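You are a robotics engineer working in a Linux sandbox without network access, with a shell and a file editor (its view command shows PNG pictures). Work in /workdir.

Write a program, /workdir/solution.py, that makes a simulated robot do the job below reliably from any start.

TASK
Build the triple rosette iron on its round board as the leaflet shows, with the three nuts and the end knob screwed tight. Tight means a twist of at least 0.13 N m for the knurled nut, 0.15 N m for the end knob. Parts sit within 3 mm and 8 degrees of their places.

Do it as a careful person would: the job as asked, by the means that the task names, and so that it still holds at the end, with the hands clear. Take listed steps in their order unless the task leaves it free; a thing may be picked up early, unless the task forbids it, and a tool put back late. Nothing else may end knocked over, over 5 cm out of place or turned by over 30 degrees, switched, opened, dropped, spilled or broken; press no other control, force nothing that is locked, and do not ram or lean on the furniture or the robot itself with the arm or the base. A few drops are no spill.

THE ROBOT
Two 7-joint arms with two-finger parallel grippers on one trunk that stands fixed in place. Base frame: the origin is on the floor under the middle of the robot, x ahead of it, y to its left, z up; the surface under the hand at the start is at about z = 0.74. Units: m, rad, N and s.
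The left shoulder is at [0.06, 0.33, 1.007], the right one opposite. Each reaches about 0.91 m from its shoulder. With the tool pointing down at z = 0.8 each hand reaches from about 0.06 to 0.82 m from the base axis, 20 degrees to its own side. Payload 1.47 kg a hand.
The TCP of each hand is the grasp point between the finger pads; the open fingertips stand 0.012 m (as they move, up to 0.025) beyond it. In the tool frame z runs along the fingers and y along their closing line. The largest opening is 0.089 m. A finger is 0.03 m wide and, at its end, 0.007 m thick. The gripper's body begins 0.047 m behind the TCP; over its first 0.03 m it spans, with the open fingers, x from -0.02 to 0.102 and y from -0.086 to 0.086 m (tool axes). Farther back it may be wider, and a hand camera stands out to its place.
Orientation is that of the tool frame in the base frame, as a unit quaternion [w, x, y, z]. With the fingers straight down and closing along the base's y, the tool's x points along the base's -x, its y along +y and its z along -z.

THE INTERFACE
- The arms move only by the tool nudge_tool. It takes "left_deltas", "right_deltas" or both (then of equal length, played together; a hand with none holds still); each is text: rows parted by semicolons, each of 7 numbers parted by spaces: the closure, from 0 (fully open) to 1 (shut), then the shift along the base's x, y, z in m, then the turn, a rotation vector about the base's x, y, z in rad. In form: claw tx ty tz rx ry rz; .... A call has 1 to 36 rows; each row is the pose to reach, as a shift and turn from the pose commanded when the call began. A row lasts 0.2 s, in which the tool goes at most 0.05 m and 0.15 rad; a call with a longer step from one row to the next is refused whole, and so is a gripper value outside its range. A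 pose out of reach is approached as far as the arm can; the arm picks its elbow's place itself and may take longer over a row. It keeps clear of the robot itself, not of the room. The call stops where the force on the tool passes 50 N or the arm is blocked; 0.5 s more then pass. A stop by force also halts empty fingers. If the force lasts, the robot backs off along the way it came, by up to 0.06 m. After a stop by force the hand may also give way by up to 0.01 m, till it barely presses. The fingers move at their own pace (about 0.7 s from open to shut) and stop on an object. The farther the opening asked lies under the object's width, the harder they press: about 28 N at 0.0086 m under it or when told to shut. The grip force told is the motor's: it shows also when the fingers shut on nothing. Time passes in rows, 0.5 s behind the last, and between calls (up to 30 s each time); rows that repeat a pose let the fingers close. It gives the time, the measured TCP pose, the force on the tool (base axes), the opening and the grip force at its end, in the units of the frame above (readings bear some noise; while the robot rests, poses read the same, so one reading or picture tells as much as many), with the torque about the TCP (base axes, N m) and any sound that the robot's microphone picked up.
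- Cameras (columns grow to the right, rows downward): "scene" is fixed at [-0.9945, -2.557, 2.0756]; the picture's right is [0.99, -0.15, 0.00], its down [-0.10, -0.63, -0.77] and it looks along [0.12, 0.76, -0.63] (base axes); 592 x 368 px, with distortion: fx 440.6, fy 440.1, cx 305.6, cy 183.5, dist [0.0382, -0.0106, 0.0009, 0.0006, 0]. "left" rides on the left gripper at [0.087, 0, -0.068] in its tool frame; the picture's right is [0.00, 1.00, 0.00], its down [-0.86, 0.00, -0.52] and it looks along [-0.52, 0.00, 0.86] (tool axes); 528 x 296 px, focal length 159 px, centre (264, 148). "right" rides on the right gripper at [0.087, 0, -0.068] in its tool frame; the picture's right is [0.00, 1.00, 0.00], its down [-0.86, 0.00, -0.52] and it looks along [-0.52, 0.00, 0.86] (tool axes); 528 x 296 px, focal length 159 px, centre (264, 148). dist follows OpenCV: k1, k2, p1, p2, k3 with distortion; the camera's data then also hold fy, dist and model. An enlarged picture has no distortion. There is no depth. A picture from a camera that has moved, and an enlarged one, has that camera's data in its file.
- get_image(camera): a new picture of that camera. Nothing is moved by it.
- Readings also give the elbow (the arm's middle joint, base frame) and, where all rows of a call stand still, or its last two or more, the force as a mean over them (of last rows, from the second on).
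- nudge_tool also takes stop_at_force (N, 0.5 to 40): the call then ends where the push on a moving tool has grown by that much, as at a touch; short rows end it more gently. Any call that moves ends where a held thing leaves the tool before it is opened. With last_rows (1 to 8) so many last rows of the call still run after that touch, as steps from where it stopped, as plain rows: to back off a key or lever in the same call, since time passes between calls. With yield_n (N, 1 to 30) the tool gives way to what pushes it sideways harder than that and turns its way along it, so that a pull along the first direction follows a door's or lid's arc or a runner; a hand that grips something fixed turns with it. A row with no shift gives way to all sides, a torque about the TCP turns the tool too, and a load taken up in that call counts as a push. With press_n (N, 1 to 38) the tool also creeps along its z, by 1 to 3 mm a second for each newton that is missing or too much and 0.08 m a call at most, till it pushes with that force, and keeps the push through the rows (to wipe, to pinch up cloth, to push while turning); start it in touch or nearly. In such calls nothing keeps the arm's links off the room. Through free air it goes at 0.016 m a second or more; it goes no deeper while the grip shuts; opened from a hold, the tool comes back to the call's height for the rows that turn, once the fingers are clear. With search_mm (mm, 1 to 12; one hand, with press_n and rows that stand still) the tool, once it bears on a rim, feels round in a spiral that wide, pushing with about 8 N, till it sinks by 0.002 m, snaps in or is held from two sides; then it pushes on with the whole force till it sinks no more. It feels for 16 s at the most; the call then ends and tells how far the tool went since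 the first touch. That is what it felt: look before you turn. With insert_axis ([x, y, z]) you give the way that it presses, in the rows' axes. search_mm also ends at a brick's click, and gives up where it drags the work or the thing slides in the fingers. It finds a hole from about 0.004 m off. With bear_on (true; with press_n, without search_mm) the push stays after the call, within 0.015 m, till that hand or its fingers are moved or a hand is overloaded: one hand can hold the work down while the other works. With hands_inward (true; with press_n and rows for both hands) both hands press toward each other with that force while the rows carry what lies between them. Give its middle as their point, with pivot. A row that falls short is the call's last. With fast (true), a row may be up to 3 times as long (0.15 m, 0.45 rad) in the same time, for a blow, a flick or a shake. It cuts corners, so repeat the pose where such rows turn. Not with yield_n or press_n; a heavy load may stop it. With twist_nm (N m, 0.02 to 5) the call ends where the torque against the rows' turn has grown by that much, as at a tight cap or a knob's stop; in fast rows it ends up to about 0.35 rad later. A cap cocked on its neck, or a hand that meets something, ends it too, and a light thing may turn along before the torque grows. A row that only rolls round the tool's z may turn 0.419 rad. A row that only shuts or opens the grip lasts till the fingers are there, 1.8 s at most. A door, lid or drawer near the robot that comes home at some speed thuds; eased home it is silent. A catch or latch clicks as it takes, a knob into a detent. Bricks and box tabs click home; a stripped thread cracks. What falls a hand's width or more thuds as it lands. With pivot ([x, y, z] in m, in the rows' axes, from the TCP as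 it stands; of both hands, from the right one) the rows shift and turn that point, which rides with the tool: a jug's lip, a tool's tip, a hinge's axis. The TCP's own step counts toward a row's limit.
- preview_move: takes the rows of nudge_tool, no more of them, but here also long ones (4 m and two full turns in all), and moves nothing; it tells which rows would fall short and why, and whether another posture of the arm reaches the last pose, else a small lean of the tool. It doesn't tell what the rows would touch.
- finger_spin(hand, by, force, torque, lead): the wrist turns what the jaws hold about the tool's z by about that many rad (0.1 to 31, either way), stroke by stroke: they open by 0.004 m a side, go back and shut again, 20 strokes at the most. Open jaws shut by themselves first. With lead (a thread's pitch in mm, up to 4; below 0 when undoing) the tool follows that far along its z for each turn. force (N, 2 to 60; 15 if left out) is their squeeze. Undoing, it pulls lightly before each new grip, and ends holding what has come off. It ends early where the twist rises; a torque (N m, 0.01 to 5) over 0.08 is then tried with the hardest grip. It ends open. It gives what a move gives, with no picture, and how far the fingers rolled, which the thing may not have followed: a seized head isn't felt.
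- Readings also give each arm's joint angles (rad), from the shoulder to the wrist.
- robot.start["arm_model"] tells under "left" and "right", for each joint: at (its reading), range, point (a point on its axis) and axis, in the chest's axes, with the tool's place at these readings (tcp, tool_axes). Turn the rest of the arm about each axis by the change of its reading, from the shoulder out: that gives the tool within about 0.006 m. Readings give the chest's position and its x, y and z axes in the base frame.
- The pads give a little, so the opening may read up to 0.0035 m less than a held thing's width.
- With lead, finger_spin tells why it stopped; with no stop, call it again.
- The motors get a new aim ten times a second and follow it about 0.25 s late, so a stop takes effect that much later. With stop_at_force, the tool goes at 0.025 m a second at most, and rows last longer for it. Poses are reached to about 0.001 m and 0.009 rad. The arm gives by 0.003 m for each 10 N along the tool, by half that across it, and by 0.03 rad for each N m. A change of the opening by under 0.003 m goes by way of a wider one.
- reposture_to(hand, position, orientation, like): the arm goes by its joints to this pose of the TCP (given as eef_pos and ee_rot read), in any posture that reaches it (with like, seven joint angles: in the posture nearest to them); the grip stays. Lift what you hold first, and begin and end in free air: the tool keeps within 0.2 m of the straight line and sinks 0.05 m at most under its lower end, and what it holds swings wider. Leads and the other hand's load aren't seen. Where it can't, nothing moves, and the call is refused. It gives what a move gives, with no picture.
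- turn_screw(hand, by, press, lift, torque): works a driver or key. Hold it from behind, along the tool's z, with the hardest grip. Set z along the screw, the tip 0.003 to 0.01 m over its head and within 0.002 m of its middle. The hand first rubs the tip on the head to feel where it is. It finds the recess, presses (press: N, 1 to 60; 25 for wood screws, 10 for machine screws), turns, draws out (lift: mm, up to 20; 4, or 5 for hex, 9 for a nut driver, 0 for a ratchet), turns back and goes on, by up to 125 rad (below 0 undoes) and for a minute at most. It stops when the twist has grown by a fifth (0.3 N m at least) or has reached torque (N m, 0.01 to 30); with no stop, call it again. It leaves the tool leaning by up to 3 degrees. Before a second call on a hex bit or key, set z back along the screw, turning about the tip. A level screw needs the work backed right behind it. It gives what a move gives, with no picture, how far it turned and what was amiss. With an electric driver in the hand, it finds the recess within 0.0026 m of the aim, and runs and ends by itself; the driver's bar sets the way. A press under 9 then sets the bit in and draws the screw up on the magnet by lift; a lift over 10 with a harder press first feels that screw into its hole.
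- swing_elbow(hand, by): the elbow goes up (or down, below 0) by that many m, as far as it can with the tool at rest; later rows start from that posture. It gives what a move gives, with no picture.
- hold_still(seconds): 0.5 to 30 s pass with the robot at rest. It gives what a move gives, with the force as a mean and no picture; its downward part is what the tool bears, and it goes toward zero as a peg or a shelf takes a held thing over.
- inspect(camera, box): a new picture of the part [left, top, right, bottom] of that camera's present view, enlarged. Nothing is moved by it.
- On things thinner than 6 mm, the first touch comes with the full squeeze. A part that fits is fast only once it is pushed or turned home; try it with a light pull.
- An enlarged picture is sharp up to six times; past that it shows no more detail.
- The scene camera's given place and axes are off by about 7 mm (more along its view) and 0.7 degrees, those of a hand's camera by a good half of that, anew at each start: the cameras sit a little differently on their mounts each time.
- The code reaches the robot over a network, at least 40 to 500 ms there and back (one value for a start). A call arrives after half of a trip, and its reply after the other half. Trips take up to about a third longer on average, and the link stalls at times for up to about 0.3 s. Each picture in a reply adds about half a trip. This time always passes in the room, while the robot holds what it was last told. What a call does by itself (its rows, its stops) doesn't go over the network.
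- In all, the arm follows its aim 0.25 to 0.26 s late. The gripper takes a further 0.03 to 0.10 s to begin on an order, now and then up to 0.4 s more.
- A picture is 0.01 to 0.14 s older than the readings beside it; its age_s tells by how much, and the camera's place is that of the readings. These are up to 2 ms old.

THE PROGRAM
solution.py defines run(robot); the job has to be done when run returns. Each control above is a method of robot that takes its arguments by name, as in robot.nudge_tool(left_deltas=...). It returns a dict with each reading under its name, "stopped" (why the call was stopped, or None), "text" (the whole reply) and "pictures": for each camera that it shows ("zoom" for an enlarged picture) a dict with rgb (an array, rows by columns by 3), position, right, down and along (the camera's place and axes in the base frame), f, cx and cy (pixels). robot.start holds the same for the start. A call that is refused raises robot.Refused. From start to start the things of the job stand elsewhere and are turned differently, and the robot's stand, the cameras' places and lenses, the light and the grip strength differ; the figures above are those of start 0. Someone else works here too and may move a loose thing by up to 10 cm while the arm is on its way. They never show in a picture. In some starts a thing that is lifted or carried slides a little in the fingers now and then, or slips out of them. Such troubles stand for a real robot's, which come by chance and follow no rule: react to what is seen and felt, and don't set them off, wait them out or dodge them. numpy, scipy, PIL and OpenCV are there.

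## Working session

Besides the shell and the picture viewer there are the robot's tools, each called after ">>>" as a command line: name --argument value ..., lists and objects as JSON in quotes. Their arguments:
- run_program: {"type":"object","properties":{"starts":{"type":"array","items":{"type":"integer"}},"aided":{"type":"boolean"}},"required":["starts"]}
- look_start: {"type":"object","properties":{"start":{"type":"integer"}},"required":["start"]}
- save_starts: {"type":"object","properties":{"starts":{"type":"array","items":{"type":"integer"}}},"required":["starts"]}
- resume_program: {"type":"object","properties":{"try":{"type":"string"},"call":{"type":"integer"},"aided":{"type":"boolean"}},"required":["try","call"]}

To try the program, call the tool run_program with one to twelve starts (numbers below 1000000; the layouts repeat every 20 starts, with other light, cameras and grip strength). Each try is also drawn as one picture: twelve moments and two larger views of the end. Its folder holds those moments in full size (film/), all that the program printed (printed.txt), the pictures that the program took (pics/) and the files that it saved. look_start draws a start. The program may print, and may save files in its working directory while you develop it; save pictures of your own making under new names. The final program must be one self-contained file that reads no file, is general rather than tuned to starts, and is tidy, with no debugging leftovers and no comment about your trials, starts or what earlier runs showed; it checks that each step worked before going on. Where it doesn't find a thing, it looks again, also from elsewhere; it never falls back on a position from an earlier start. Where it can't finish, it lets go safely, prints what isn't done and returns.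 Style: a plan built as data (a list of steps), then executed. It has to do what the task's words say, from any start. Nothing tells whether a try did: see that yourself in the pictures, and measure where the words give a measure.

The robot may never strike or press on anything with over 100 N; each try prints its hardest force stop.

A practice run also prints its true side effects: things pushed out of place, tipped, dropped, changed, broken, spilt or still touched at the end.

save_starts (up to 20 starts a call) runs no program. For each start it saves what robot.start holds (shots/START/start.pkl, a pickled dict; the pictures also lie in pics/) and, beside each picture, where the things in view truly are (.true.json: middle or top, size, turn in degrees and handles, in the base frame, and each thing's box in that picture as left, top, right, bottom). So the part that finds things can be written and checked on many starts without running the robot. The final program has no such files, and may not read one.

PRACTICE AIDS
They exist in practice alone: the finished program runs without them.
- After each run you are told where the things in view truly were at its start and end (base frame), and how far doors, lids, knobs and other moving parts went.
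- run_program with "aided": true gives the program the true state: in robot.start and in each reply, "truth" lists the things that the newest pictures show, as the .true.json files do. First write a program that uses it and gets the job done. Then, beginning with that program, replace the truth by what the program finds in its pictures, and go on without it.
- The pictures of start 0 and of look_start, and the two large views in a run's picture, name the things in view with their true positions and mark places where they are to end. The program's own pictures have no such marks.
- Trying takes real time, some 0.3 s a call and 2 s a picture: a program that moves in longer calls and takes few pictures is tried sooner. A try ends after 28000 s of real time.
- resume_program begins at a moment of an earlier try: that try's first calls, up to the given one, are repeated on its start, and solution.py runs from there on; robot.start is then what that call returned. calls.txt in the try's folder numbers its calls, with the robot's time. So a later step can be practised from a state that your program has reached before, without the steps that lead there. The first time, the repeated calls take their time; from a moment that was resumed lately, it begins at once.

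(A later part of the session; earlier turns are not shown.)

```bash
cd /workdir/dev; cat src/10_head.py src/20_parts.py src/30_view.py
```

```text
"""Assemble the triple rosette iron on its round board.

The hand cameras find the parts and are calibrated on the board's outlines. Each
part is measured before it is gripped, in the fingers, and after it is set down.
Lengths are in m, angles in rad; a pose is a 4 x 4 matrix in the base frame.
"""
import contextlib
import functools
import itertools
from collections import namedtuple
from dataclasses import dataclass, replace

import cv2
import numpy as np
from scipy import ndimage
from scipy.spatial import KDTree
from scipy.spatial.distance import cdist
from scipy.spatial.transform import Rotation

MM = 0.001
TURN = 2 * np.pi


class Trouble(Exception):
    """A step did not work; it may be tried again."""


class GaveUp(Exception):
    """The job cannot be finished."""


class Moved(Exception):
    """A part is no longer where it was seen, or has left the fingers."""

    def __init__(self, part):
        super().__init__(f"the {part.shape.name} is not where it was")
        self.part = part


# ------------------------------------------------------------------ poses

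def make_pose(position=(0, 0, 0), rotvec=(0, 0, 0)):
    pose = np.eye(4)
    pose[:3, :3] = Rotation.from_rotvec(rotvec).as_matrix()
    pose[:3, 3] = position
    return pose


def upright(x=0.0, y=0.0, z=0.0, yaw=0.0):
    return make_pose((x, y, z), (0, 0, yaw))


def tool_pose(position, yaw, lean=0.0):
    """The fingers point down, leaning toward the camera's side by `lean`."""
    return upright(*position, yaw) @ make_pose(rotvec=(0, np.pi + lean, 0))


def shifted(pose, x=0.0, y=0.0, z=0.0):
    return upright(x, y, z) @ pose


def turned(pose, angle, about=None):
    """The pose turned about the vertical through its own origin, or through that of another pose."""
    origin = (pose if about is None else about)[:3, 3]
    return upright(*origin, angle) @ upright(*-origin) @ pose


def inverse(pose):
    return np.linalg.inv(pose)


def apply(pose, points):
    return np.asarray(points) @ pose[:3, :3].T + pose[:3, 3]


def rotvec_between(start, end):
    return Rotation.from_matrix(end[:3, :3] @ start[:3, :3].T).as_rotvec()


def yaw_of(pose):
    return np.arctan2(-pose[0, 1], pose[1, 1])


def tilt_of(pose):
    return np.arccos(min(1.0, abs(pose[2, 2])))


def wrap(angle, period=TURN):
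    return (angle + period / 2) % period - period / 2


def apart(a, b):
    """The level distance between two poses."""
    return np.linalg.norm(a[:2, 3] - b[:2, 3])


def unit(vectors):
    return vectors / (np.linalg.norm(vectors, axis=-1, keepdims=True) + 1e-12)


def direction(angle):
    return np.stack([np.cos(angle), np.sin(angle)], -1)


# ------------------------------------------------------------------ the parts

BOARD_TOP = 0.021
PEG_TOP = 0.029
BOARD_RADIUS = 0.1
SEAT_RADIUS = 0.0542
RIM_HEIGHT = 0.0168
HUB_HEIGHT = 0.024
STUD_HEIGHT = 0.038
ARM_THICKNESS = 0.003
COLLAR_HEIGHT = 0.042
STEM_HEIGHT = 0.144
PITCH = 0.001
NUT_WINDOW = (0.2, 0.86)  # the rod passes between palm and camera at these angles from the tool's x

# An edge is known by the channel (red, green, blue, whiteness) that falls from its inside to its outside.
RED_RISES, GREEN_RISES = (-1, 0, 0, 0), (0, -1, 0, 0)
WHITE_FALLS, ANY_CHANGE = (0, 0, 0, 1), (0, 0, 0, 0)
HUES = {"brass": (0.55, 1.1), "wood": (0.25, 0.58)}  # from 0 for red to 1 for yellow


def arc(radius, start=0.0, end=TURN, centre=(0, 0)):
    count = max(12, int(abs(end - start) * radius / (2 * MM)))
    return np.array(centre) + radius * direction(np.linspace(start, end, count + 1))


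def segment(start, end):
    return np.linspace(start, end, int(np.linalg.norm(np.subtract(end, start)) / (2 * MM)) + 2)


def all_round(curves, count, phase=0.0):
    return [curve @ upright(yaw=phase + k * TURN / count)[:2, :2].T for k in range(count) for curve in curves]


def petals(count, offset, radius):
    """The wall and the spokes of a mould made of round petals."""
    half = np.pi / count
    notch = (offset * np.cos(half) + np.sqrt(radius ** 2 - (offset * np.sin(half)) ** 2)) * direction(half)
    span = 0.88 * np.arctan2(notch[1], notch[0] - offset)
    return (all_round([arc(radius, -span, span, (offset, 0))], count, np.pi / 6),
            all_round([segment(0.008 * direction(half), 0.92 * notch)], count, np.pi / 6))


def heart():
    """The wall and the spokes of the heart; its point lies toward -x."""
    lobe = arc(0.01493, -0.9, 2.295, (0.0075, 0.0129))
    half = [lobe, segment(lobe[-1], (-0.0285, 0.0006))]
    spoke = segment(0.0078 * direction(2.295), 0.018 * direction(2.295))
    return half + [curve[::-1] * (1, -1) for curve in half], [spoke, spoke * (1, -1), segment((0.008, 0), (0.014, 0))]


def edges(curves, height, look, ridge=0.0):
    """Rows of point, tangent, look and ridge half-width; the inside lies to a curve's left."""
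    curves = [curve if curve.shape[1] == 3 else np.column_stack([curve, np.full(len(curve), height)]) for curve in curves]
    starts, ends = np.vstack([curve[:-1] for curve in curves]), np.vstack([curve[1:] for curve in curves])
    return np.column_stack([(starts + ends) / 2, unit(ends - starts), np.tile((*look, ridge), (len(starts), 1))])


def edges_at(rows, pose):
    return np.column_stack([apply(pose, rows[:, :3]), rows[:, 3:6] @ pose[:3, :3].T, rows[:, 6:]])


def rings(*circles):
    """Points on these circles (radius, height)."""
    return np.vstack([edges([arc(radius)], height, ANY_CHANGE)[:, :3] for radius, height in circles])


@dataclass(eq=False)
class Shape:
    """A kind of part, standing on z = 0 with its axis along z."""

    name: str
    material: str
    rows: np.ndarray  # the edges on its upper side
    body: list  # the cylinders (radius, top) around its axis that it fills
    pillars: list = None  # upright columns (x, y, radius, top) that fill it more closely
    period: float = 0.0  # the turn after which it looks the same; 0 if it is round
    hull: np.ndarray = None  # the points whose hull is its silhouette, if it is known by that
    core: float = 0.0  # how far round its middle it hides the table at least
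    roughness: float = 0.35 * MM  # how far its edges may stray from these
    least_quality: float = 0.65  # the share of its edges that a sighting must show
    hold: float = 0.0  # the height of the fingertips that hold it
    width: float = 0.0  # its width between the fingers
    thread: float = 0.0  # how far above its seat its thread begins
    stroke: float = 0.0  # how far the wrist turns it at a time
    torque: float = 0.0  # the twist at which it is tight
    askew: float = 0.0  # the tilt up to which it is taken as if it stood upright
    rests: tuple = ()  # the tilts at which it may lie after a fall
    underside: np.ndarray = None  # the edges on its lower side
    crown: np.ndarray = None  # more edges on its upper side, which tell that from the lower one
    barrel: tuple = (0, 0)  # the heights between which the fingers can take it when it lies
    releases: tuple = ()  # the tilts from which it falls upright, or at least part of the way
    tilt = spin = waist = 0.0  # how it lies, and how high its barrel's middle is then

    def __post_init__(self):
        self.radius = max(radius for radius, _ in self.body)
        self.height = max(top for _, top in self.body)
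        self.pillars = self.pillars or [(0, 0, radius, top) for radius, top in self.body]
        self.points = np.vstack([rows[:, :3] for rows in (self.rows, self.underside, self.hull) if rows is not None])
        self.size = np.linalg.norm(self.points - self.points.mean(0), axis=1).max()
        self.kind, self.rest = self, np.eye(4)

    def tilted(self, tilt, spin=0.0):
        """This kind of part, spun about its axis and tilted toward x, with its barrel's middle over the origin."""
        kind = self.kind
        spun = apply(upright(yaw=spin), kind.points)
        sides = spun[[spun[:, 1].argmin(), spun[:, 1].argmax()]]
        middle = *sides.mean(0)[:2] * (kind.period > 0), np.mean(kind.barrel)
        rest = make_pose(rotvec=(0, tilt, 0)) @ upright(*np.negative(middle), spin)
        points = apply(rest, np.vstack([kind.points, rings(kind.body[-1]) * (0.7, 0.7, 1)]))
        rest = shifted(rest, z=-points[:, 2].min())
        shape = replace(kind, rows=edges_at(kind.rows, rest), underside=edges_at(kind.underside, rest), crown=None,
                        hull=None if kind.hull is None else apply(rest, kind.hull), pillars=None,
                        body=[(np.hypot(*points[:, :2].T).max(), np.ptp(points[:, 2]))],
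                        period=TURN * (tilt < np.pi or kind.period > 0), width=np.ptp(sides[:, 1]))
        shape.kind, shape.rest, shape.tilt, shape.spin = kind, rest, tilt, spin
        shape.waist = -points[:, 2].min()
        shape.hold = max(0.003, shape.waist - 0.014)
        return shape

    def edges(self, view, pose):
        """The edges to be expected in this view."""
        facing = unit(apply(inverse(pose @ self.rest), view.camera[:3, 3]))[2]
        face = self.underside if facing < -0.1 and self.underside is not None else self.rows
        if self.hull is None:
            return face
        pixels = view.project(apply(pose, self.hull)).astype(np.float32)
        corners = self.hull[cv2.convexHull(pixels, clockwise=True, returnPoints=False).ravel()]
        sides = [segment(start, end) for start, end in zip(corners, np.roll(corners, -1, 0))]
        outline = edges(sides, 0, GREEN_RISES if self.material == "black" else ANY_CHANGE)
        return np.vstack([face, outline]) if abs(facing) > 0.3 else outline

    def box(self, pose, margin=0.0):
        """Points that bound the part's edges, for framing a picture."""
        top = (self.rows if self.hull is None and not self.tilt else self.points)[:, 2].max()
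        return apply(pose, rings((self.radius + margin, 0), (self.radius + margin, top)))


def mould(name, wall, spokes, period):
    rim, hub = edges(wall + spokes, RIM_HEIGHT, WHITE_FALLS, 0.0008), [arc(0.0064)]
    stud = [(0.0064, HUB_HEIGHT), (0.003, STUD_HEIGHT)]
    cells = [(*0.75 * point, 0.25 * np.linalg.norm(point) + MM, RIM_HEIGHT) for point in rim[::4, :2]]
    underside = [edges(wall, 0, WHITE_FALLS, 0.0008), edges(spokes, 0.002, WHITE_FALLS, 0.0008), edges(hub, 0.002, WHITE_FALLS)]
    return Shape(name, "steel", rim, [(0.03, RIM_HEIGHT)] + stud, cells + [(0, 0, *size) for size in stud], period,
                 core=0.0015, hold=0.026, width=0.006, askew=0.95, rests=(np.pi,), underside=np.vstack(underside),
                 crown=edges(hub, HUB_HEIGHT, WHITE_FALLS), barrel=(0, RIM_HEIGHT), releases=(0.95,))


OUTLINES = [heart(), petals(6, 0.018, 0.01), petals(4, 0.01555, 0.0124)]
HEART = mould("heart mould", *OUTLINES[0], TURN)
FLOWER = mould("flower mould", *OUTLINES[1], TURN / 6)
CLOVER = mould("clover mould", *OUTLINES[2], TURN / 4)
MOULDS = [HEART, FLOWER, CLOVER]

SEATS = [upright(yaw=k * TURN / 3) @ upright(SEAT_RADIUS, 0, BOARD_TOP) for k in range(3)]
MARKS = [edges_at(edges(wall, 0, RED_RISES), seat) for (wall, _), seat in zip(OUTLINES, SEATS)]
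PEGS = [[(0.0218, 0), (0.0138, 0.031), (0.0138, -0.031), (-0.0176, 0.017), (-0.0176, -0.017)],
        0.0273 * direction(np.radians([60, 180, 300])), 0.0239 * direction(np.radians([75, 165, 255, 345]))]
BOARD = Shape("board", "beech", np.vstack(MARKS), [(BOARD_RADIUS, PEG_TOP)],
              [(*apply(seat, (*peg, 0))[:2], 0.004, PEG_TOP) for pegs, seat in zip(PEGS, SEATS) for peg in pegs]
              + [(0, 0, BOARD_RADIUS, BOARD_TOP)], TURN, core=0.085, least_quality=0.45)

ARM_SIDES = [segment((0.014, -0.008), (0.058, -0.008)), segment((0.062, -0.004), (0.062, 0.004)),
             segment((0.058, 0.008), (0.014, 0.008))]
STEM = Shape("stem", "steel", edges(all_round(ARM_SIDES, 3), ARM_THICKNESS, WHITE_FALLS),
             [(0.063, 0.01), (0.008, STEM_HEIGHT)],
             [(*reach * direction(k * TURN / 3), 0.01, ARM_THICKNESS) for k in range(3) for reach in (0.02, 0.037, 0.054)]
             + [(0, 0, 0.006, top) for top in np.linspace(0.024, STEM_HEIGHT, 5)],
             TURN / 3, core=0.006, least_quality=0.7, hold=0.11, width=0.008,
             askew=0.9, underside=edges(all_round(ARM_SIDES, 3), 0, ANY_CHANGE))
NUT = Shape("nut", "brass", edges([arc(0.01115), arc(0.0042)], 0.0147, ANY_CHANGE), [(0.0115, 0.015)],
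            hull=rings((0.0066, 0), (0.01125, 0.0052), (0.01125, 0.0145)), roughness=0.5 * MM,
            hold=0.006, width=0.0225, thread=0.0068, stroke=NUT_WINDOW[1] - NUT_WINDOW[0], torque=0.13,
            askew=0.45, rests=(0.85, np.pi / 2, np.pi), underside=edges([arc(0.0066)] * 3 + [arc(0.004)], 0, ANY_CHANGE),
            barrel=(0.0052, 0.0145), releases=(0.27, 1.12, 1.84))
GUARD = Shape("heat guard", "brass", edges([arc(0.0098), arc(0.0058)], 0.014, ANY_CHANGE),
              [(0.024, 0.003), (0.01, 0.014)], hull=rings((0.0238, 0.0005), (0.0238, 0.0022)), hold=0.005, width=0.02,
              askew=0.9, rests=(np.pi,), underside=edges([arc(0.0048)] * 2, 0, ANY_CHANGE),
              barrel=(0, 0.0025), releases=(1.25,))
GRIP = Shape("wooden grip", "wood", edges([arc(0.0115), arc(0.0058)], 0.08, ANY_CHANGE), [(0.014, 0.08)],
             hull=rings((0.0115, 0), (0.0126, 0.0015), (0.014, 0.04), (0.0126, 0.0785), (0.0115, 0.08)),
             least_quality=0.6, hold=0.042, width=0.0275,
             askew=0.6, rests=(np.pi / 2,), underside=edges([arc(0.0115), arc(0.0058)], 0, ANY_CHANGE),
             barrel=(0.039, 0.041), releases=(0.04,))
KNOB = Shape("end knob", "black", edges([arc(0.0095)], 0.021, ANY_CHANGE)[:1], [(0.014, 0.021)],
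             hull=rings((0.0137, 0), (0.0137, 0.0158), (0.0095, 0.0208)), roughness=0.7 * MM,
             least_quality=0.72, hold=0.004, width=0.0275, thread=0.007, stroke=1.6, torque=0.15,
             askew=0.45, rests=(np.pi / 2, np.pi), underside=edges([arc(0.005)] * 2, 0, ANY_CHANGE),
             barrel=(0, 0.0158), releases=(0.27, 1.84))

# ------------------------------------------------------------------ the gripper

FULL_OPENING = 0.0889
PICTURE_SIZE = np.array([528, 296])
NOMINAL_MOUNT = make_pose((0.087, 0, -0.068), (0, -0.5434, 0)) @ upright(yaw=np.pi / 2)


def fingertip(opening):
    """How far the fingertips stand beyond the TCP; the fingers swing on links."""
    return np.sqrt(0.055 ** 2 - (0.009 - opening / 2) ** 2) - 0.03


def finger_boxes(opening):
    """Boxes (x, y and z ranges in the tool frame) around fingers, links and palm."""
    half, tip = opening / 2, fingertip(opening)
    boxes = [((-0.022, 0.022), (-0.054, 0.054), (-0.078, -0.044)), ((-0.03, 0.03), (-0.054, 0.054), (-0.1, -0.078))]
    for side in (-1, 1):
        boxes += [((-0.016, 0.016), (side * half, side * (half + 0.008)), (tip - 0.02, tip)),
                  ((-0.017, 0.017), (side * half, side * (half + 0.015)), (tip - 0.06, tip - 0.019)),
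                  ((-0.017, 0.017), (side * half, side * (half + 0.026)), (-0.05, tip - 0.039)),
                  ((-0.01, 0.01), (side * 0.03, side * (0.056 + 0.7 * half)), (-0.08, tip - 0.058))]
    return boxes


def filled(boxes, spacing):
    """Points throughout these boxes."""
    return np.array([point for box in boxes for point in itertools.product(
        *(np.linspace(a, b, int(np.ceil(abs(b - a) / step)) + 1) for (a, b), step in zip(box, spacing)))])


@functools.cache
def gripper_points(opening):
    """Points that fill the fingers, the body with its side box, the camera on its boom, and the wrist."""
    body = [((-0.038, 0.038), (-0.052, 0.052), (-0.16, -0.1)), ((-0.058, -0.03), (-0.025, 0.025), (-0.118, -0.08)),
            ((0.075, 0.105), (-0.022, 0.022), (-0.098, -0.064)), ((0.036, 0.075), (-0.007, 0.007), (-0.12, -0.095))]
    wrist = [((-0.05, 0.05), (-0.05, 0.05), (-0.3, -0.16))]
    return np.vstack([filled(finger_boxes(opening) + body, (0.011, 0.011, 0.022)), filled(wrist, (0.034, 0.034, 0.047))])


# ------------------------------------------------------------------ pictures

class View:
    """A hand camera's picture. Its place follows from the tool's pose and the camera's mount."""

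    def __init__(self, picture, hand):
        self.hand, self.tool, self.opening = hand, hand.pose.copy(), hand.opening
        self.rgb = np.asarray(picture["rgb"])
        self.focal, self.centre = picture["f"], np.array([picture["cx"], picture["cy"]])
        smooth = cv2.GaussianBlur(self.rgb.astype(np.float32), (0, 0), 0.7)
        self.channels = np.dstack([smooth, 1.5 * smooth.min(2) - 0.5 * smooth.max(2)])
        red, green, blue = smooth.transpose(2, 0, 1)
        self.bare = (green > 1.07 * red + 1) & (green > 1.03 * blue) & (blue > 0.45 * green)
        self.warm = (red - blue > np.minimum(0.3 * green + 4, 30)) & (red > 0.88 * green)
        self.hue = (green - blue) / np.maximum(red - blue, 1)
        light = np.median(green[self.bare] if self.bare.any() else green)
        self.dark = (green < 0.62 * light) & (green < 1.2 * red + 4) & (red < 1.3 * green + 6)
        self.unhidden = np.ones(self.rgb.shape[:2], np.float32)
        for box in finger_boxes(self.opening):
            corners = self.project(apply(self.tool, list(itertools.product(*box))))
            cv2.fillConvexPoly(self.unhidden, cv2.convexHull(corners.clip(-9999, 9999).astype(np.int32)), 0)
        self.unhidden = cv2.erode(self.unhidden, np.ones((9, 9)), borderValue=0)

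    @property
    def camera(self):
        return self.tool @ self.hand.mount

    def project(self, points):
        local = apply(inverse(self.camera), points)
        return self.centre + self.focal * local[..., :2] / np.maximum(local[..., 2:], 0.005)

    def point_at(self, pixel, height):
        """Where the ray through a pixel meets the level plane at that height."""
        ray = self.camera[:3, :3] @ np.append((np.asarray(pixel) - self.centre) / self.focal, 1)
        return self.camera[:3, 3] + ray * (height - self.camera[2, 3]) / ray[2]

    def pixels_per_metre(self, point):
        return self.focal / max(apply(inverse(self.camera), point)[2], 0.02)

    @staticmethod
    def sample(image, pixels, border=cv2.BORDER_REPLICATE):
        image, pixels = np.asarray(image, np.float32), np.asarray(pixels - 0.5, np.float32)
        return cv2.remap(image, pixels, None, cv2.INTER_LINEAR, borderMode=border)

    def covered(self, parts, margin):
        """The pixels on which these parts may lie."""
        mask = np.zeros(self.bare.shape, np.float32)
        for part in parts:
            for x, y, radius, top in part.shape.pillars:
                rim = [(*point, z) for point in arc(radius + margin, centre=(x, y)) for z in (0, top + 0.6 * margin)]
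                cv2.fillConvexPoly(mask, cv2.convexHull(self.project(apply(part.pose, rim)).astype(np.int32)), 1)
        return mask

    def shows(self, pixels):
        """Whether a grid of pixels lies in the picture and clear of the fingers."""
        return self.sample(self.unhidden, pixels, cv2.BORDER_CONSTANT) > 0.99
```

```bash
cd /workdir/dev; cat src/35_track.py src/37_locate.py src/40_scene.py
```

```text
# ------------------------------------------------------------------ measuring by edges

ON_TABLE = np.array([4 * MM, 4 * MM, 0, 0, 0, 0.12])
PROBES = np.random.default_rng(0).uniform(-1, 1, (4000, 6))


def edge_profiles(view, rows, reach):
    """For the visible edges: points, pixels, normals, offsets along the normals and the edge strength there."""
    rows = rows[view.shows(view.project(rows[None, :, :3]))[0]]
    if len(rows) < 12:
        raise Trouble("the part is out of sight")
    points, tangents, looks = rows[:, :3], rows[:, 3:6], rows[:, 6:10]
    pixels = view.project(points)
    normals = unit(view.project(points + 0.1 * MM * tangents) - pixels)[:, ::-1] * (-1, 1)
    beside = view.project(points + rows[:, 10:] * np.cross(tangents, (0, 0, 1))) - pixels
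    half = np.abs((beside * normals).sum(1))[:, None]
    offsets = np.arange(-round(2 * reach), round(2 * reach) + 1) / 2

    def across(shift):
        return pixels[:, None] + normals[:, None] * (offsets + shift)[..., None]

    def fall(shift):
        return view.sample(view.channels, across(shift - 1)) - view.sample(view.channels, across(shift + 1))

    outer = fall(half)
    strength = (outer * looks[:, None]).sum(2).clip(0)
    if half.any():
        inner = (-fall(-half) * looks[:, None]).sum(2).clip(0)
        strength = np.where(half > 0, np.sqrt(strength * inner), strength)
    strength = np.where(looks.any(1)[:, None], strength, np.linalg.norm(outer[..., :3], axis=2) / 1.5)
    brightness = view.sample(view.channels, across(0 * half))[..., 1].mean(1, keepdims=True)
    return points, pixels, normals, offsets, view.shows(across(half)) * strength / (brightness + 30)


def match_edges(view, rows, reach):
    """The edge nearest to each expected point: points, pixels found, normals, and weights from 0 to 1."""
    points, pixels, normals, offsets, strength = edge_profiles(view, rows, reach + 0.5)
    before, peak, after = strength[:, :-2], strength[:, 1:-1], strength[:, 2:]
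    merit = peak * (peak >= before) * (peak > after) * np.exp(-0.5 * (offsets[1:-1] / reach) ** 2)
    best = np.arange(len(points)), merit.argmax(1)
    between = 0.5 * (before - after)[best] / np.minimum((before - 2 * peak + after)[best], -1e-9)
    found = offsets[1:-1][best[1]] + 0.5 * between.clip(-1, 1)
    weights = np.clip((peak[best] * (merit[best] > 0) - 0.025) / 0.06, 0, 1)
    return points, pixels + normals * found[:, None], normals, weights


def jacobian(function, values):
    middle = function(values)
    return middle, np.column_stack([(function(values + 1e-6 * step) - middle) / 1e-6 for step in np.eye(len(values))])


def solve(misfit, values, spread, weights, tolerance, rounds=3):
    """Robust least squares; the values are expected within `spread` of zero."""
    for _ in range(rounds):
        errors, slopes = jacobian(misfit, values)
        weighted = slopes.T * weights / (1 + (errors / tolerance) ** 2)
        prior = 1 / np.maximum(spread, 1e-7) ** 2
        values = values - np.linalg.solve(weighted @ slopes + np.diag(prior), weighted @ errors + prior * values)
    return values


def track(views, shape, guess, spread, frame=None, firmness=1.0):
    """Fit a shape to the edges in these views; gives its pose and the share of its edges that were found.

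    It may lie off the guess by `spread`: shifts along and turns about the axes of `frame`.
    """
    frame = upright(*guess[:3, 3]) if frame is None else frame
    spread = np.array(spread) * (1, 1, 1, 1, 1, shape.period > 0)
    inside = inverse(frame) @ guess
    scale = np.mean([view.pixels_per_metre(guess[:3, 3]) for view in views])
    tolerance = max(1.0, shape.roughness * scale)

    def posed(change):
        return frame @ make_pose(change[:3], change[3:]) @ inside

    def expected(view, change):
        return edges_at(shape.edges(view, posed(change)), posed(change))

    def misfit_of(change, matches):
        def misfit(other):
            moved = posed(other) @ inverse(posed(change))
            return np.concatenate([((view.project(apply(moved, points)) - pixels) * normals).sum(1)
                                   for view, points, pixels, normals, _ in matches])
        return misfit

    change = np.zeros(6)
    span = scale * (np.linalg.norm(spread[:3]) + np.linalg.norm(spread[3:]) * shape.radius)
    for share in (1, 0.5, 0.25, 0.12):
        trials, merit = np.vstack([np.zeros(6), PROBES * spread * share]), 0
        for view in views:
            *profiled, offsets, strength = edge_profiles(view, expected(view, change), min(70, share * span + 2))
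            strength = ndimage.gaussian_filter1d(strength ** 2 / (strength ** 2 + 0.01), max(1, share * span / 6), axis=1)
            slopes = jacobian(misfit_of(change, [(view, *profiled, None)]), change)[1]
            index = np.rint(2 * (trials @ slopes.T - offsets[0])).astype(int).clip(0, len(offsets) - 1)
            merit += strength[np.arange(len(strength)), index].sum(1)
        change = change + trials[merit.argmax()]
    for reach in (3, 2, 1.5, 1.5):
        matches = [(view, *match_edges(view, expected(view, change), reach * tolerance)) for view in views]
        misfit, weights = misfit_of(change, matches), np.concatenate([match[4] for match in matches])
        change = solve(misfit, change, spread / firmness, weights / tolerance ** 2, reach * tolerance / 2)
    return posed(change), float(np.mean(weights * (np.abs(misfit(change)) < 1.2 * tolerance)))


# ------------------------------------------------------------------ finding

def from_above(view, image, height, pitch):
    """The picture as it lies on a level plane: the values, which of them are seen, and the grid's corner."""
    corners = np.array([view.point_at(PICTURE_SIZE * share, height)[:2] for share in itertools.product((0, 1), repeat=2)])
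    low, high = (np.clip(bound, view.camera[:2, 3] - 0.5, view.camera[:2, 3] + 0.5) for bound in (corners.min(0), corners.max(0)))
    x, y = np.meshgrid(*(np.arange(a - 0.04, b + 0.04, pitch) for a, b in zip(low, high)))
    pixels = view.project(np.dstack([x, y, np.full_like(x, height)]))
    return view.sample(image, pixels), view.shows(pixels), low - 0.04


def by_pattern(view, shape, table):
    """Likely poses of a part whose edges lie in one plane: it stands free, and its edges match at some yaw."""
    height, look, ridge = shape.rows[0, 2], shape.rows[0, 6:10], shape.rows[0, 10]
    pitch = MM if ridge else 2 * MM
    tone = np.log(np.maximum(view.channels @ np.abs(look), 0) + 30) * look.sum()
    level, seen, corner = from_above(view, np.dstack([tone, view.bare]), table + height, pitch)
    tone, bare = level[..., 0], seen & (level[..., 1] > 0.5)
    if ridge:
        layers = [np.tanh(8 * (cv2.GaussianBlur(tone, (0, 0), 0.8) - cv2.GaussianBlur(tone, (0, 0), 2.5)))]
    else:
        slopes = np.gradient(cv2.GaussianBlur(tone, (0, 0), 1))[::-1]
        layers = [slope / (np.hypot(*slopes) + 0.04) for slope in slopes]

    def around(image, cells, points):
        columns, lines = np.rint(points[:, :2] / pitch).astype(int).T
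        return image.ravel().take(cells[:, None] + lines * seen.shape[1] + columns, mode="clip")

    cells = np.flatnonzero(seen & (ndimage.distance_transform_edt(~bare) * pitch > shape.core))
    ring = (shape.radius + 0.009) * direction(np.arange(24) * TURN / 24)
    cells = cells[around(bare, cells, ring).sum(1) > 0.52 * np.maximum(around(seen, cells, ring).sum(1), 12)]
    layers = [(layer * seen).astype(np.float32) for layer in layers]
    yaws = np.arange(0, shape.period, 2.4 * pitch / shape.radius)
    scores = np.zeros((len(cells), len(yaws)))
    for column, yaw in enumerate(yaws):
        rows = edges_at(shape.rows, upright(yaw=yaw))
        for layer, weights in zip(layers, [np.ones(len(rows))] if ridge else [-rows[:, 4], rows[:, 3]]):
            scores[:, column] += around(layer, cells, rows) @ weights.astype(np.float32) / len(rows)
    places, poses = corner + pitch * np.column_stack(np.divmod(cells, seen.shape[1])[::-1]), []
    while len(poses) < 3 and scores.max(initial=0) > 0.3:
        cell, column = np.unravel_index(scores.argmax(), scores.shape)
        poses.append(upright(*places[cell], table, yaws[column]))
        scores[np.linalg.norm(places - places[cell], axis=1) < shape.radius] = 0
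    return poses


def by_colour(view, shape, table):
    """Likely poses of a round part: patches of its colour and about its size."""
    red, _, blue, _ = view.channels.transpose(2, 0, 1)
    hues = HUES.get(shape.material)
    mask = view.warm if hues else view.dark
    labels, _ = ndimage.label(ndimage.binary_fill_holes(mask & (view.unhidden > 0)))
    poses = []
    for label in np.flatnonzero(np.bincount(labels.ravel())[1:] > 25) + 1:
        patch = labels == label
        if hues and not (hues[0] < np.median(view.hue[patch & mask]) < hues[1]
                         and np.percentile((red - blue)[patch], 75) > 45):
            continue
        middle = view.point_at(np.argwhere(patch).mean(0)[::-1] + 0.5, table + shape.hull[:, 2].mean())
        pose = upright(*middle[:2], table)
        outline = cv2.convexHull(view.project(apply(pose, shape.points)).astype(np.float32))
        if 0.5 < patch.sum() / cv2.contourArea(outline) < 1.45:
            poses.append(pose)
    return poses


def bare_share(view, shape, pose):
    """How much of a ring around the part is bare table."""
    ring = rings((shape.radius + 0.009, 0))
    pixels = view.project(apply(pose, ring))[None]
    bare = view.sample(view.bare, pixels)[view.shows(pixels)]
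    return bare.sum() / max(len(bare), len(ring) / 2)


def sightings(view, shape, table, vacant):
    """Parts of this shape that stand at vacant places of the table, as (quality, pose)."""
    found = []
    for guess in (by_pattern if shape.hull is None else by_colour)(view, shape, table):
        if not vacant(shape, guess) or bare_share(view, shape, guess) < 0.35:
            continue
        try:
            pose, quality = track([view], shape, guess, ON_TABLE * (1, 1, 0, 0, 0, 0.03 / shape.radius))
        except Trouble:
            continue
        shown = view.shows(view.project(apply(pose, shape.edges(view, pose)[None, :, :3]))).mean()
        if shown > 0.6 and quality > 0.4:
            found.append((quality * shown, pose))
    return sorted(found, key=lambda item: -item[0])


# ------------------------------------------------------------------ finding a part that has fallen

def evidence(view, material, scale, board):
    """Where a picture shows this material, from 0 to 1. Steel is known by its bright grey edges."""
    red, green, blue, white = view.channels.transpose(2, 0, 1)
    if material == "steel":
        tone = np.log(np.maximum(white, 0) + 30)
        fine, coarse = (cv2.GaussianBlur(tone, (0, 0), blur * MM * scale) for blur in (0.6, 2.5))
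        return np.tanh(5 * (fine - coarse)).clip(0) * (green < 1.25 * red + 4) * np.clip(7 * blue / (red + 1) - 4, 0, 1)
    if material == "black":
        return view.dark & (red - blue < 15)
    on_board = view.warm & (view.covered([board], 0.004) > 0)
    yellower = view.hue - np.median(view.hue[on_board]) if on_board.any() else view.hue
    if material == "brass":
        return view.warm & (green > 0.72 * red) & (blue < 0.7 * red) & (red > 70) & (~on_board | (yellower > 0.07))
    return view.warm & (green < 0.72 * red) & (~on_board | (yellower < -0.1) | (blue < 0.28 * red))


def consensus(views, kind, scene, low, high, pitch):
    """A grid of points, and how far the views agree that this kind's material is there and is not yet explained."""
    grid = np.stack(np.meshgrid(*(np.arange(a, b, pitch) for a, b in zip(low, high)), indexing="ij"), -1)
    alike = [part for part in scene.known() if part.shape.material == kind.material]
    total = count = 0
    for view in views:
        scale = view.focal / (view.camera[2, 3] - scene.table)
        image = evidence(view, kind.material, scale, scene.board) * (1 - view.covered(alike, 0.002))
        image *= ndimage.uniform_filter(image, int(5 * kind.size * scale)) < 0.45
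        pixels = view.project(grid.reshape(len(grid), -1, 3))
        shown = view.shows(pixels)
        total += shown * view.sample(cv2.GaussianBlur(image, (0, 0), 0.4 * pitch * scale), pixels)
        count += shown
    heights = grid[..., 2] - scene.surface(grid[:, :, :1, :2])
    return grid, (total / np.maximum(count, 2)).reshape(heights.shape) ** 2 * (heights > -0.002) * np.exp(-5 * heights)


def attitudes(kind, step=0.2):
    """For each direction that the axis of such a part may take, the part's turns about it."""
    spins = np.arange(0, kind.period, step) if kind.period else [0]
    for tilt in np.arange(0, max(kind.rests, default=kind.askew) + step / 2, step):
        for yaw in np.arange(0, TURN, step / max(abs(np.sin(tilt)), 0.01)):
            yield [Rotation.from_euler("ZYZ", (yaw, tilt, spin)).as_matrix() for spin in spins]


def locate(views, kind, scene, centre):
    """The pose of a part that lies about this point in any attitude, and its quality: the share of its edges
    that were found, or less if it would float or lie within another thing."""
    views = [view for view in views if view.shows(view.project(centre[None, None])).all()]
    if not views:
        return np.eye(4), 0.0
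    shape = kind if kind.crown is None else replace(kind, rows=np.vstack([kind.rows, kind.crown]))
    size = max(0.025, kind.size)
    grid, volume = consensus(views, kind, scene, centre - 1.7 * size, centre + 1.7 * size, size / 16)
    volume, strides = ndimage.gaussian_filter(volume, 1), np.array([grid.shape[1] * grid.shape[2], grid.shape[2], 1])
    cells = (27 + np.array(list(itertools.product(range(-8, 9, 2), repeat=3)))) @ strides
    guesses = []
    for turns in attitudes(kind):
        face = shape.rows if turns[0][2, 2] > 0 else shape.underside
        points = (face[:, :3] if kind.hull is None else kind.points)[::2]
        steps = np.rint((points - points.mean(0)) @ np.swapaxes(turns, 1, 2) * 16 / size).astype(int) @ strides
        scores = volume.ravel().take(cells[:, None, None] + steps, mode="clip").mean(2)
        cell, turn = np.unravel_index(scores.argmax(), scores.shape)
        guess = make_pose(grid.reshape(-1, 3)[cells[cell]], Rotation.from_matrix(turns[turn]).as_rotvec())
        guesses.append((scores.max(), guess, upright(*-points.mean(0))))
    guesses.sort(key=lambda item: -item[0])
    fits, axes = [(np.eye(4), 0.0)], []
    for score, frame, inside in guesses:
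        if score > 0.5 * guesses[0][0] and all(axis @ frame[:3, 2] < 0.92 for axis in axes):
            axes.append(frame[:3, 2])
            with contextlib.suppress(Trouble):
                pose, quality = track(views, shape, frame @ inside, [0.12 * size] * 3 + [0.25, 0.25, 0.12], frame)
                points = apply(pose, kind.points)
                gap = min(scene.clearance(points), points[:, 2].min() - scene.table)
                fits.append((pose, quality - 50 * max(0, abs(gap) - 0.002)))
    return max(fits, key=lambda fit: fit[1])

# ------------------------------------------------------------------ the scene

KIT = [BOARD, HEART, FLOWER, CLOVER, STEM, NUT, NUT, NUT, GUARD, GRIP, KNOB]
KIT_RANGE = 0.58  # things farther from the board belong to other work
CELL = 0.01
LEAST_MASS = 0.004


class Part:
    """A part of the kit: its pose where it was last seen, if it is known, and its seat once it is on the board."""

    def __init__(self, shape):
        self.shape, self.pose, self.seat = shape, None, None
        self.seen_in, self.last_place = None, None

    def lose(self):
        self.pose, self.last_place = None, self.pose[:3, 3]

    @property
    def lost(self):
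        return self.pose is None and self.last_place is not None

    def columns(self):
        pillars = np.array(self.shape.pillars)
        tops = apply(self.pose, pillars[:, [0, 1, 3]])
        return np.column_stack([tops[:, :2], pillars[:, 2], tops[:, 2] + pillars[:, 2] * np.sin(tilt_of(self.pose))])


class Scene:
    """The kit's parts, and all else on the table as upright columns (x, y, radius, top)."""

    def __init__(self, table):
        self.table, self.parts = table, [Part(shape) for shape in KIT]
        self.board = self.parts[0]
        self.clutter, self.bare = np.zeros((0, 4)), np.zeros((0, 2))

    def known(self):
        return [part for part in self.parts if part.pose is not None]

    def missing(self):
        return [part for part in self.parts if part.pose is None]

    def fitted(self):
        return [part for part in self.parts if part.seat is not None]

    def set_board(self, pose):
        self.board.pose = pose
        for part in self.fitted():
            part.pose = pose @ part.seat

    def vacant(self, shape, pose):
        """Whether a part of the kit may stand here: around the board, and not where it or another one is known."""
        if self.board.pose is not None and apart(pose, self.board.pose) > KIT_RANGE:
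            return False
        return all(apart(pose, part.pose) > (0.03 if part.shape is shape else 0.75 * max(shape.radius, part.shape.radius))
                   for part in self.known())

    def find_missing(self, views):
        """Give the missing parts their best sightings, where no other part stands."""
        for shape in dict.fromkeys(part.shape for part in self.missing()):
            found = [(quality, pose, view) for view in views for quality, pose in sightings(view, shape, self.table, self.vacant)]
            for quality, pose, view in sorted(found, key=lambda item: -item[0]):
                wanted = [part for part in self.missing() if part.shape is shape]
                if wanted and self.vacant(shape, pose) and quality > shape.least_quality:
                    wanted[0].pose, wanted[0].seen_in = pose, view

    def surface(self, places):
        """The height of the table or of the kit's parts at these places."""
        heights = np.full(places.shape[:-1], self.table)
        for x, y, radius, top in np.vstack([part.columns() for part in self.known()]):
            heights = np.maximum(heights, top * (np.linalg.norm(places - (x, y), axis=-1) < radius))
        return heights

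    def on_clutter(self, places):
        return KDTree(self.clutter[:, :2]).query(places)[0] < CELL

    def traces(self, views, kind, low, high):
        """The points between these bounds at which the views show most of this kind's material that is unexplained."""
        grid, volume = consensus(views, kind, self, low, high, 4 * MM)
        places = grid[:, :, 0, :2]
        volume[KDTree(self.bare).query(places)[0] > 0.06] = 0
        volume[np.linalg.norm(places - self.board.pose[:2, 3], axis=2) > KIT_RANGE] = 0
        volume[self.on_clutter(places)] *= 0.2
        mass = ndimage.gaussian_filter(volume, 0.5 * kind.size / (4 * MM), mode="constant")
        for _ in range(6):
            point = grid[np.unravel_index(mass.argmax(), mass.shape)]
            note("trace", point, mass.max())
            if mass.max() > LEAST_MASS * (1 if kind.hull is None else 8):
                yield point
            mass[np.linalg.norm(places - point[:2], axis=2) < kind.radius + 0.02] = 0

    def identify(self, part, views, centre, share):
        """See whether a lost part lies about this point, with that share of its usual quality, and note how it lies."""
        kind = part.shape.kind
        pose, quality = locate(views, kind, self, centre)
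        note("locate", views[0].index, kind.name, quality, round(np.arccos(pose[2, 2]), 2), pose[:3, 3], centre)
        if quality < share * kind.least_quality:
            return False
        yaw, tilt, spin = Rotation.from_matrix(pose[:3, :3]).as_euler("ZYZ")
        tilt = next((rest for rest in (0, *kind.rests) if abs(rest - tilt) * kind.radius < 1.5 * MM), tilt)
        pivot = upright(z=kind.points[:, 2].mean())
        pose = upright(*(pose @ pivot)[:3, 3], yaw) @ make_pose(rotvec=(0, tilt, 0)) @ upright(yaw=spin) @ inverse(pivot)
        part.shape = kind if tilt < kind.askew else kind.tilted(tilt, spin)
        part.pose = pose @ inverse(part.shape.rest)
        if abs(part.pose[2, 3] - self.table) < 0.003 and tilt == part.shape.tilt:
            part.pose[2, 3] = self.table
        return True

    def forget_clutter(self, part):
        """Clutter that was taken to be where a part stands was the part itself."""
        if self.on_clutter(part.pose[:2, 3]):
            distances = np.linalg.norm(self.clutter[:, :2] - part.pose[:2, 3], axis=1)
            self.clutter = self.clutter[distances > part.shape.radius + 2 * CELL]

    def map_clutter(self, views):
        """Whatever hides the table in every view is taken as tall, save a black flat lid and a leaflet that leans back."""
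        x, y = np.meshgrid(np.arange(0.1, 1.1, CELL / 2), np.arange(-0.8, 0.6, CELL / 2), indexing="ij")
        seen, green, bare, dark = np.zeros((4, *x.shape), bool)
        for view in views:
            kit = np.zeros(view.bare.shape, np.float32)
            for part in self.known():
                for radius, top in part.shape.body:
                    rim = [(*point, z) for point in arc(radius + 0.008) for z in (0, top + 0.005)]
                    cv2.fillConvexPoly(kit, cv2.convexHull(view.project(apply(part.pose, rim)).astype(np.int32)), 1)
            pixels = view.project(np.dstack([x, y, np.full_like(x, self.table)]))
            shown = view.shows(pixels)
            seen |= shown
            green |= shown & (view.sample(view.bare, pixels) > 0.5)
            dark |= shown & (view.sample(view.dark, pixels) > 0.5)
            bare |= green | shown & (view.sample(kit, pixels) > 0.5)
        labels, _ = ndimage.label(ndimage.binary_opening(green, iterations=2))
        top = labels == np.bincount(labels[labels > 0], minlength=2).argmax()
        outline = cv2.boxPoints(cv2.minAreaRect(np.argwhere(top)[:, ::-1].astype(np.int32))).round().astype(np.int32)
        inside = ndimage.binary_erosion(cv2.fillConvexPoly(np.zeros(x.shape, np.uint8), outline, 1), iterations=4)
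        labels, count = ndimage.label(ndimage.binary_opening(inside & seen & ~bare))
        heights = np.where(labels > 0, 0.135, 0)
        for label in range(1, count + 1):
            patch = labels == label
            if patch.sum() * (CELL / 2) ** 2 > 0.006 and dark[patch].mean() > 0.85:
                heights[patch] = 0.03
            elif np.ptp(y[patch]) > 0.2:
                front = ndimage.minimum_filter1d(np.where(patch, x, 9).min(0), 13)
                heights[patch] = np.clip(0.04 + 2.6 * (x - front), 0, 0.275)[patch]
        heights = ndimage.maximum_filter(heights, 2)[::2, ::2]
        cells = np.dstack([x, y])[::2, ::2]
        self.clutter = np.column_stack([cells[heights > 0], np.full((heights > 0).sum(), 0.6 * CELL),
                                        self.table + heights[heights > 0]])
        self.bare = cells[ndimage.binary_erosion(inside & bare, iterations=8)[::2, ::2]]

    def columns(self, points, without):
        columns = np.vstack([self.clutter] + [part.columns() for part in self.known() if part not in without])
        beyond = np.maximum(points[:, :2].min(0) - columns[:, :2], columns[:, :2] - points[:, :2].max(0)).max(1)
        columns = columns[beyond < columns[:, 2] + 0.05]
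        return cdist(points[:, :2], columns[:, :2]) - columns[:, 2], columns[:, 3] - points[:, 2:]

    def clearance(self, points, without=()):
        """How far the points keep from the obstacles, up to 0.05."""
        beside, under = self.columns(points, without)
        return np.maximum(beside, -under).min(initial=0.05)

    def free_spots(self, part):
        """Places on the table with room for this part, the open ones near the board first."""
        spots = self.bare[(np.rint(self.bare / CELL) % 3 == 0).all(1)]
        beside, _ = self.columns(np.column_stack([spots, np.zeros(len(spots))]), [part])
        room = beside.min(1) - part.shape.radius
        order = np.argsort(0.2 * np.linalg.norm(spots - self.board.pose[:2, 3], axis=1) - room.clip(0, 0.08))
        return spots[order][room[order] > 0.03]

    def lift_needed(self, points, margin, without=()):
        """How far the points must rise to keep that margin."""
        beside, under = self.columns(points, without)
        return max((under + margin)[beside < margin].max(initial=0), self.table + margin - points[:, 2].min())
```

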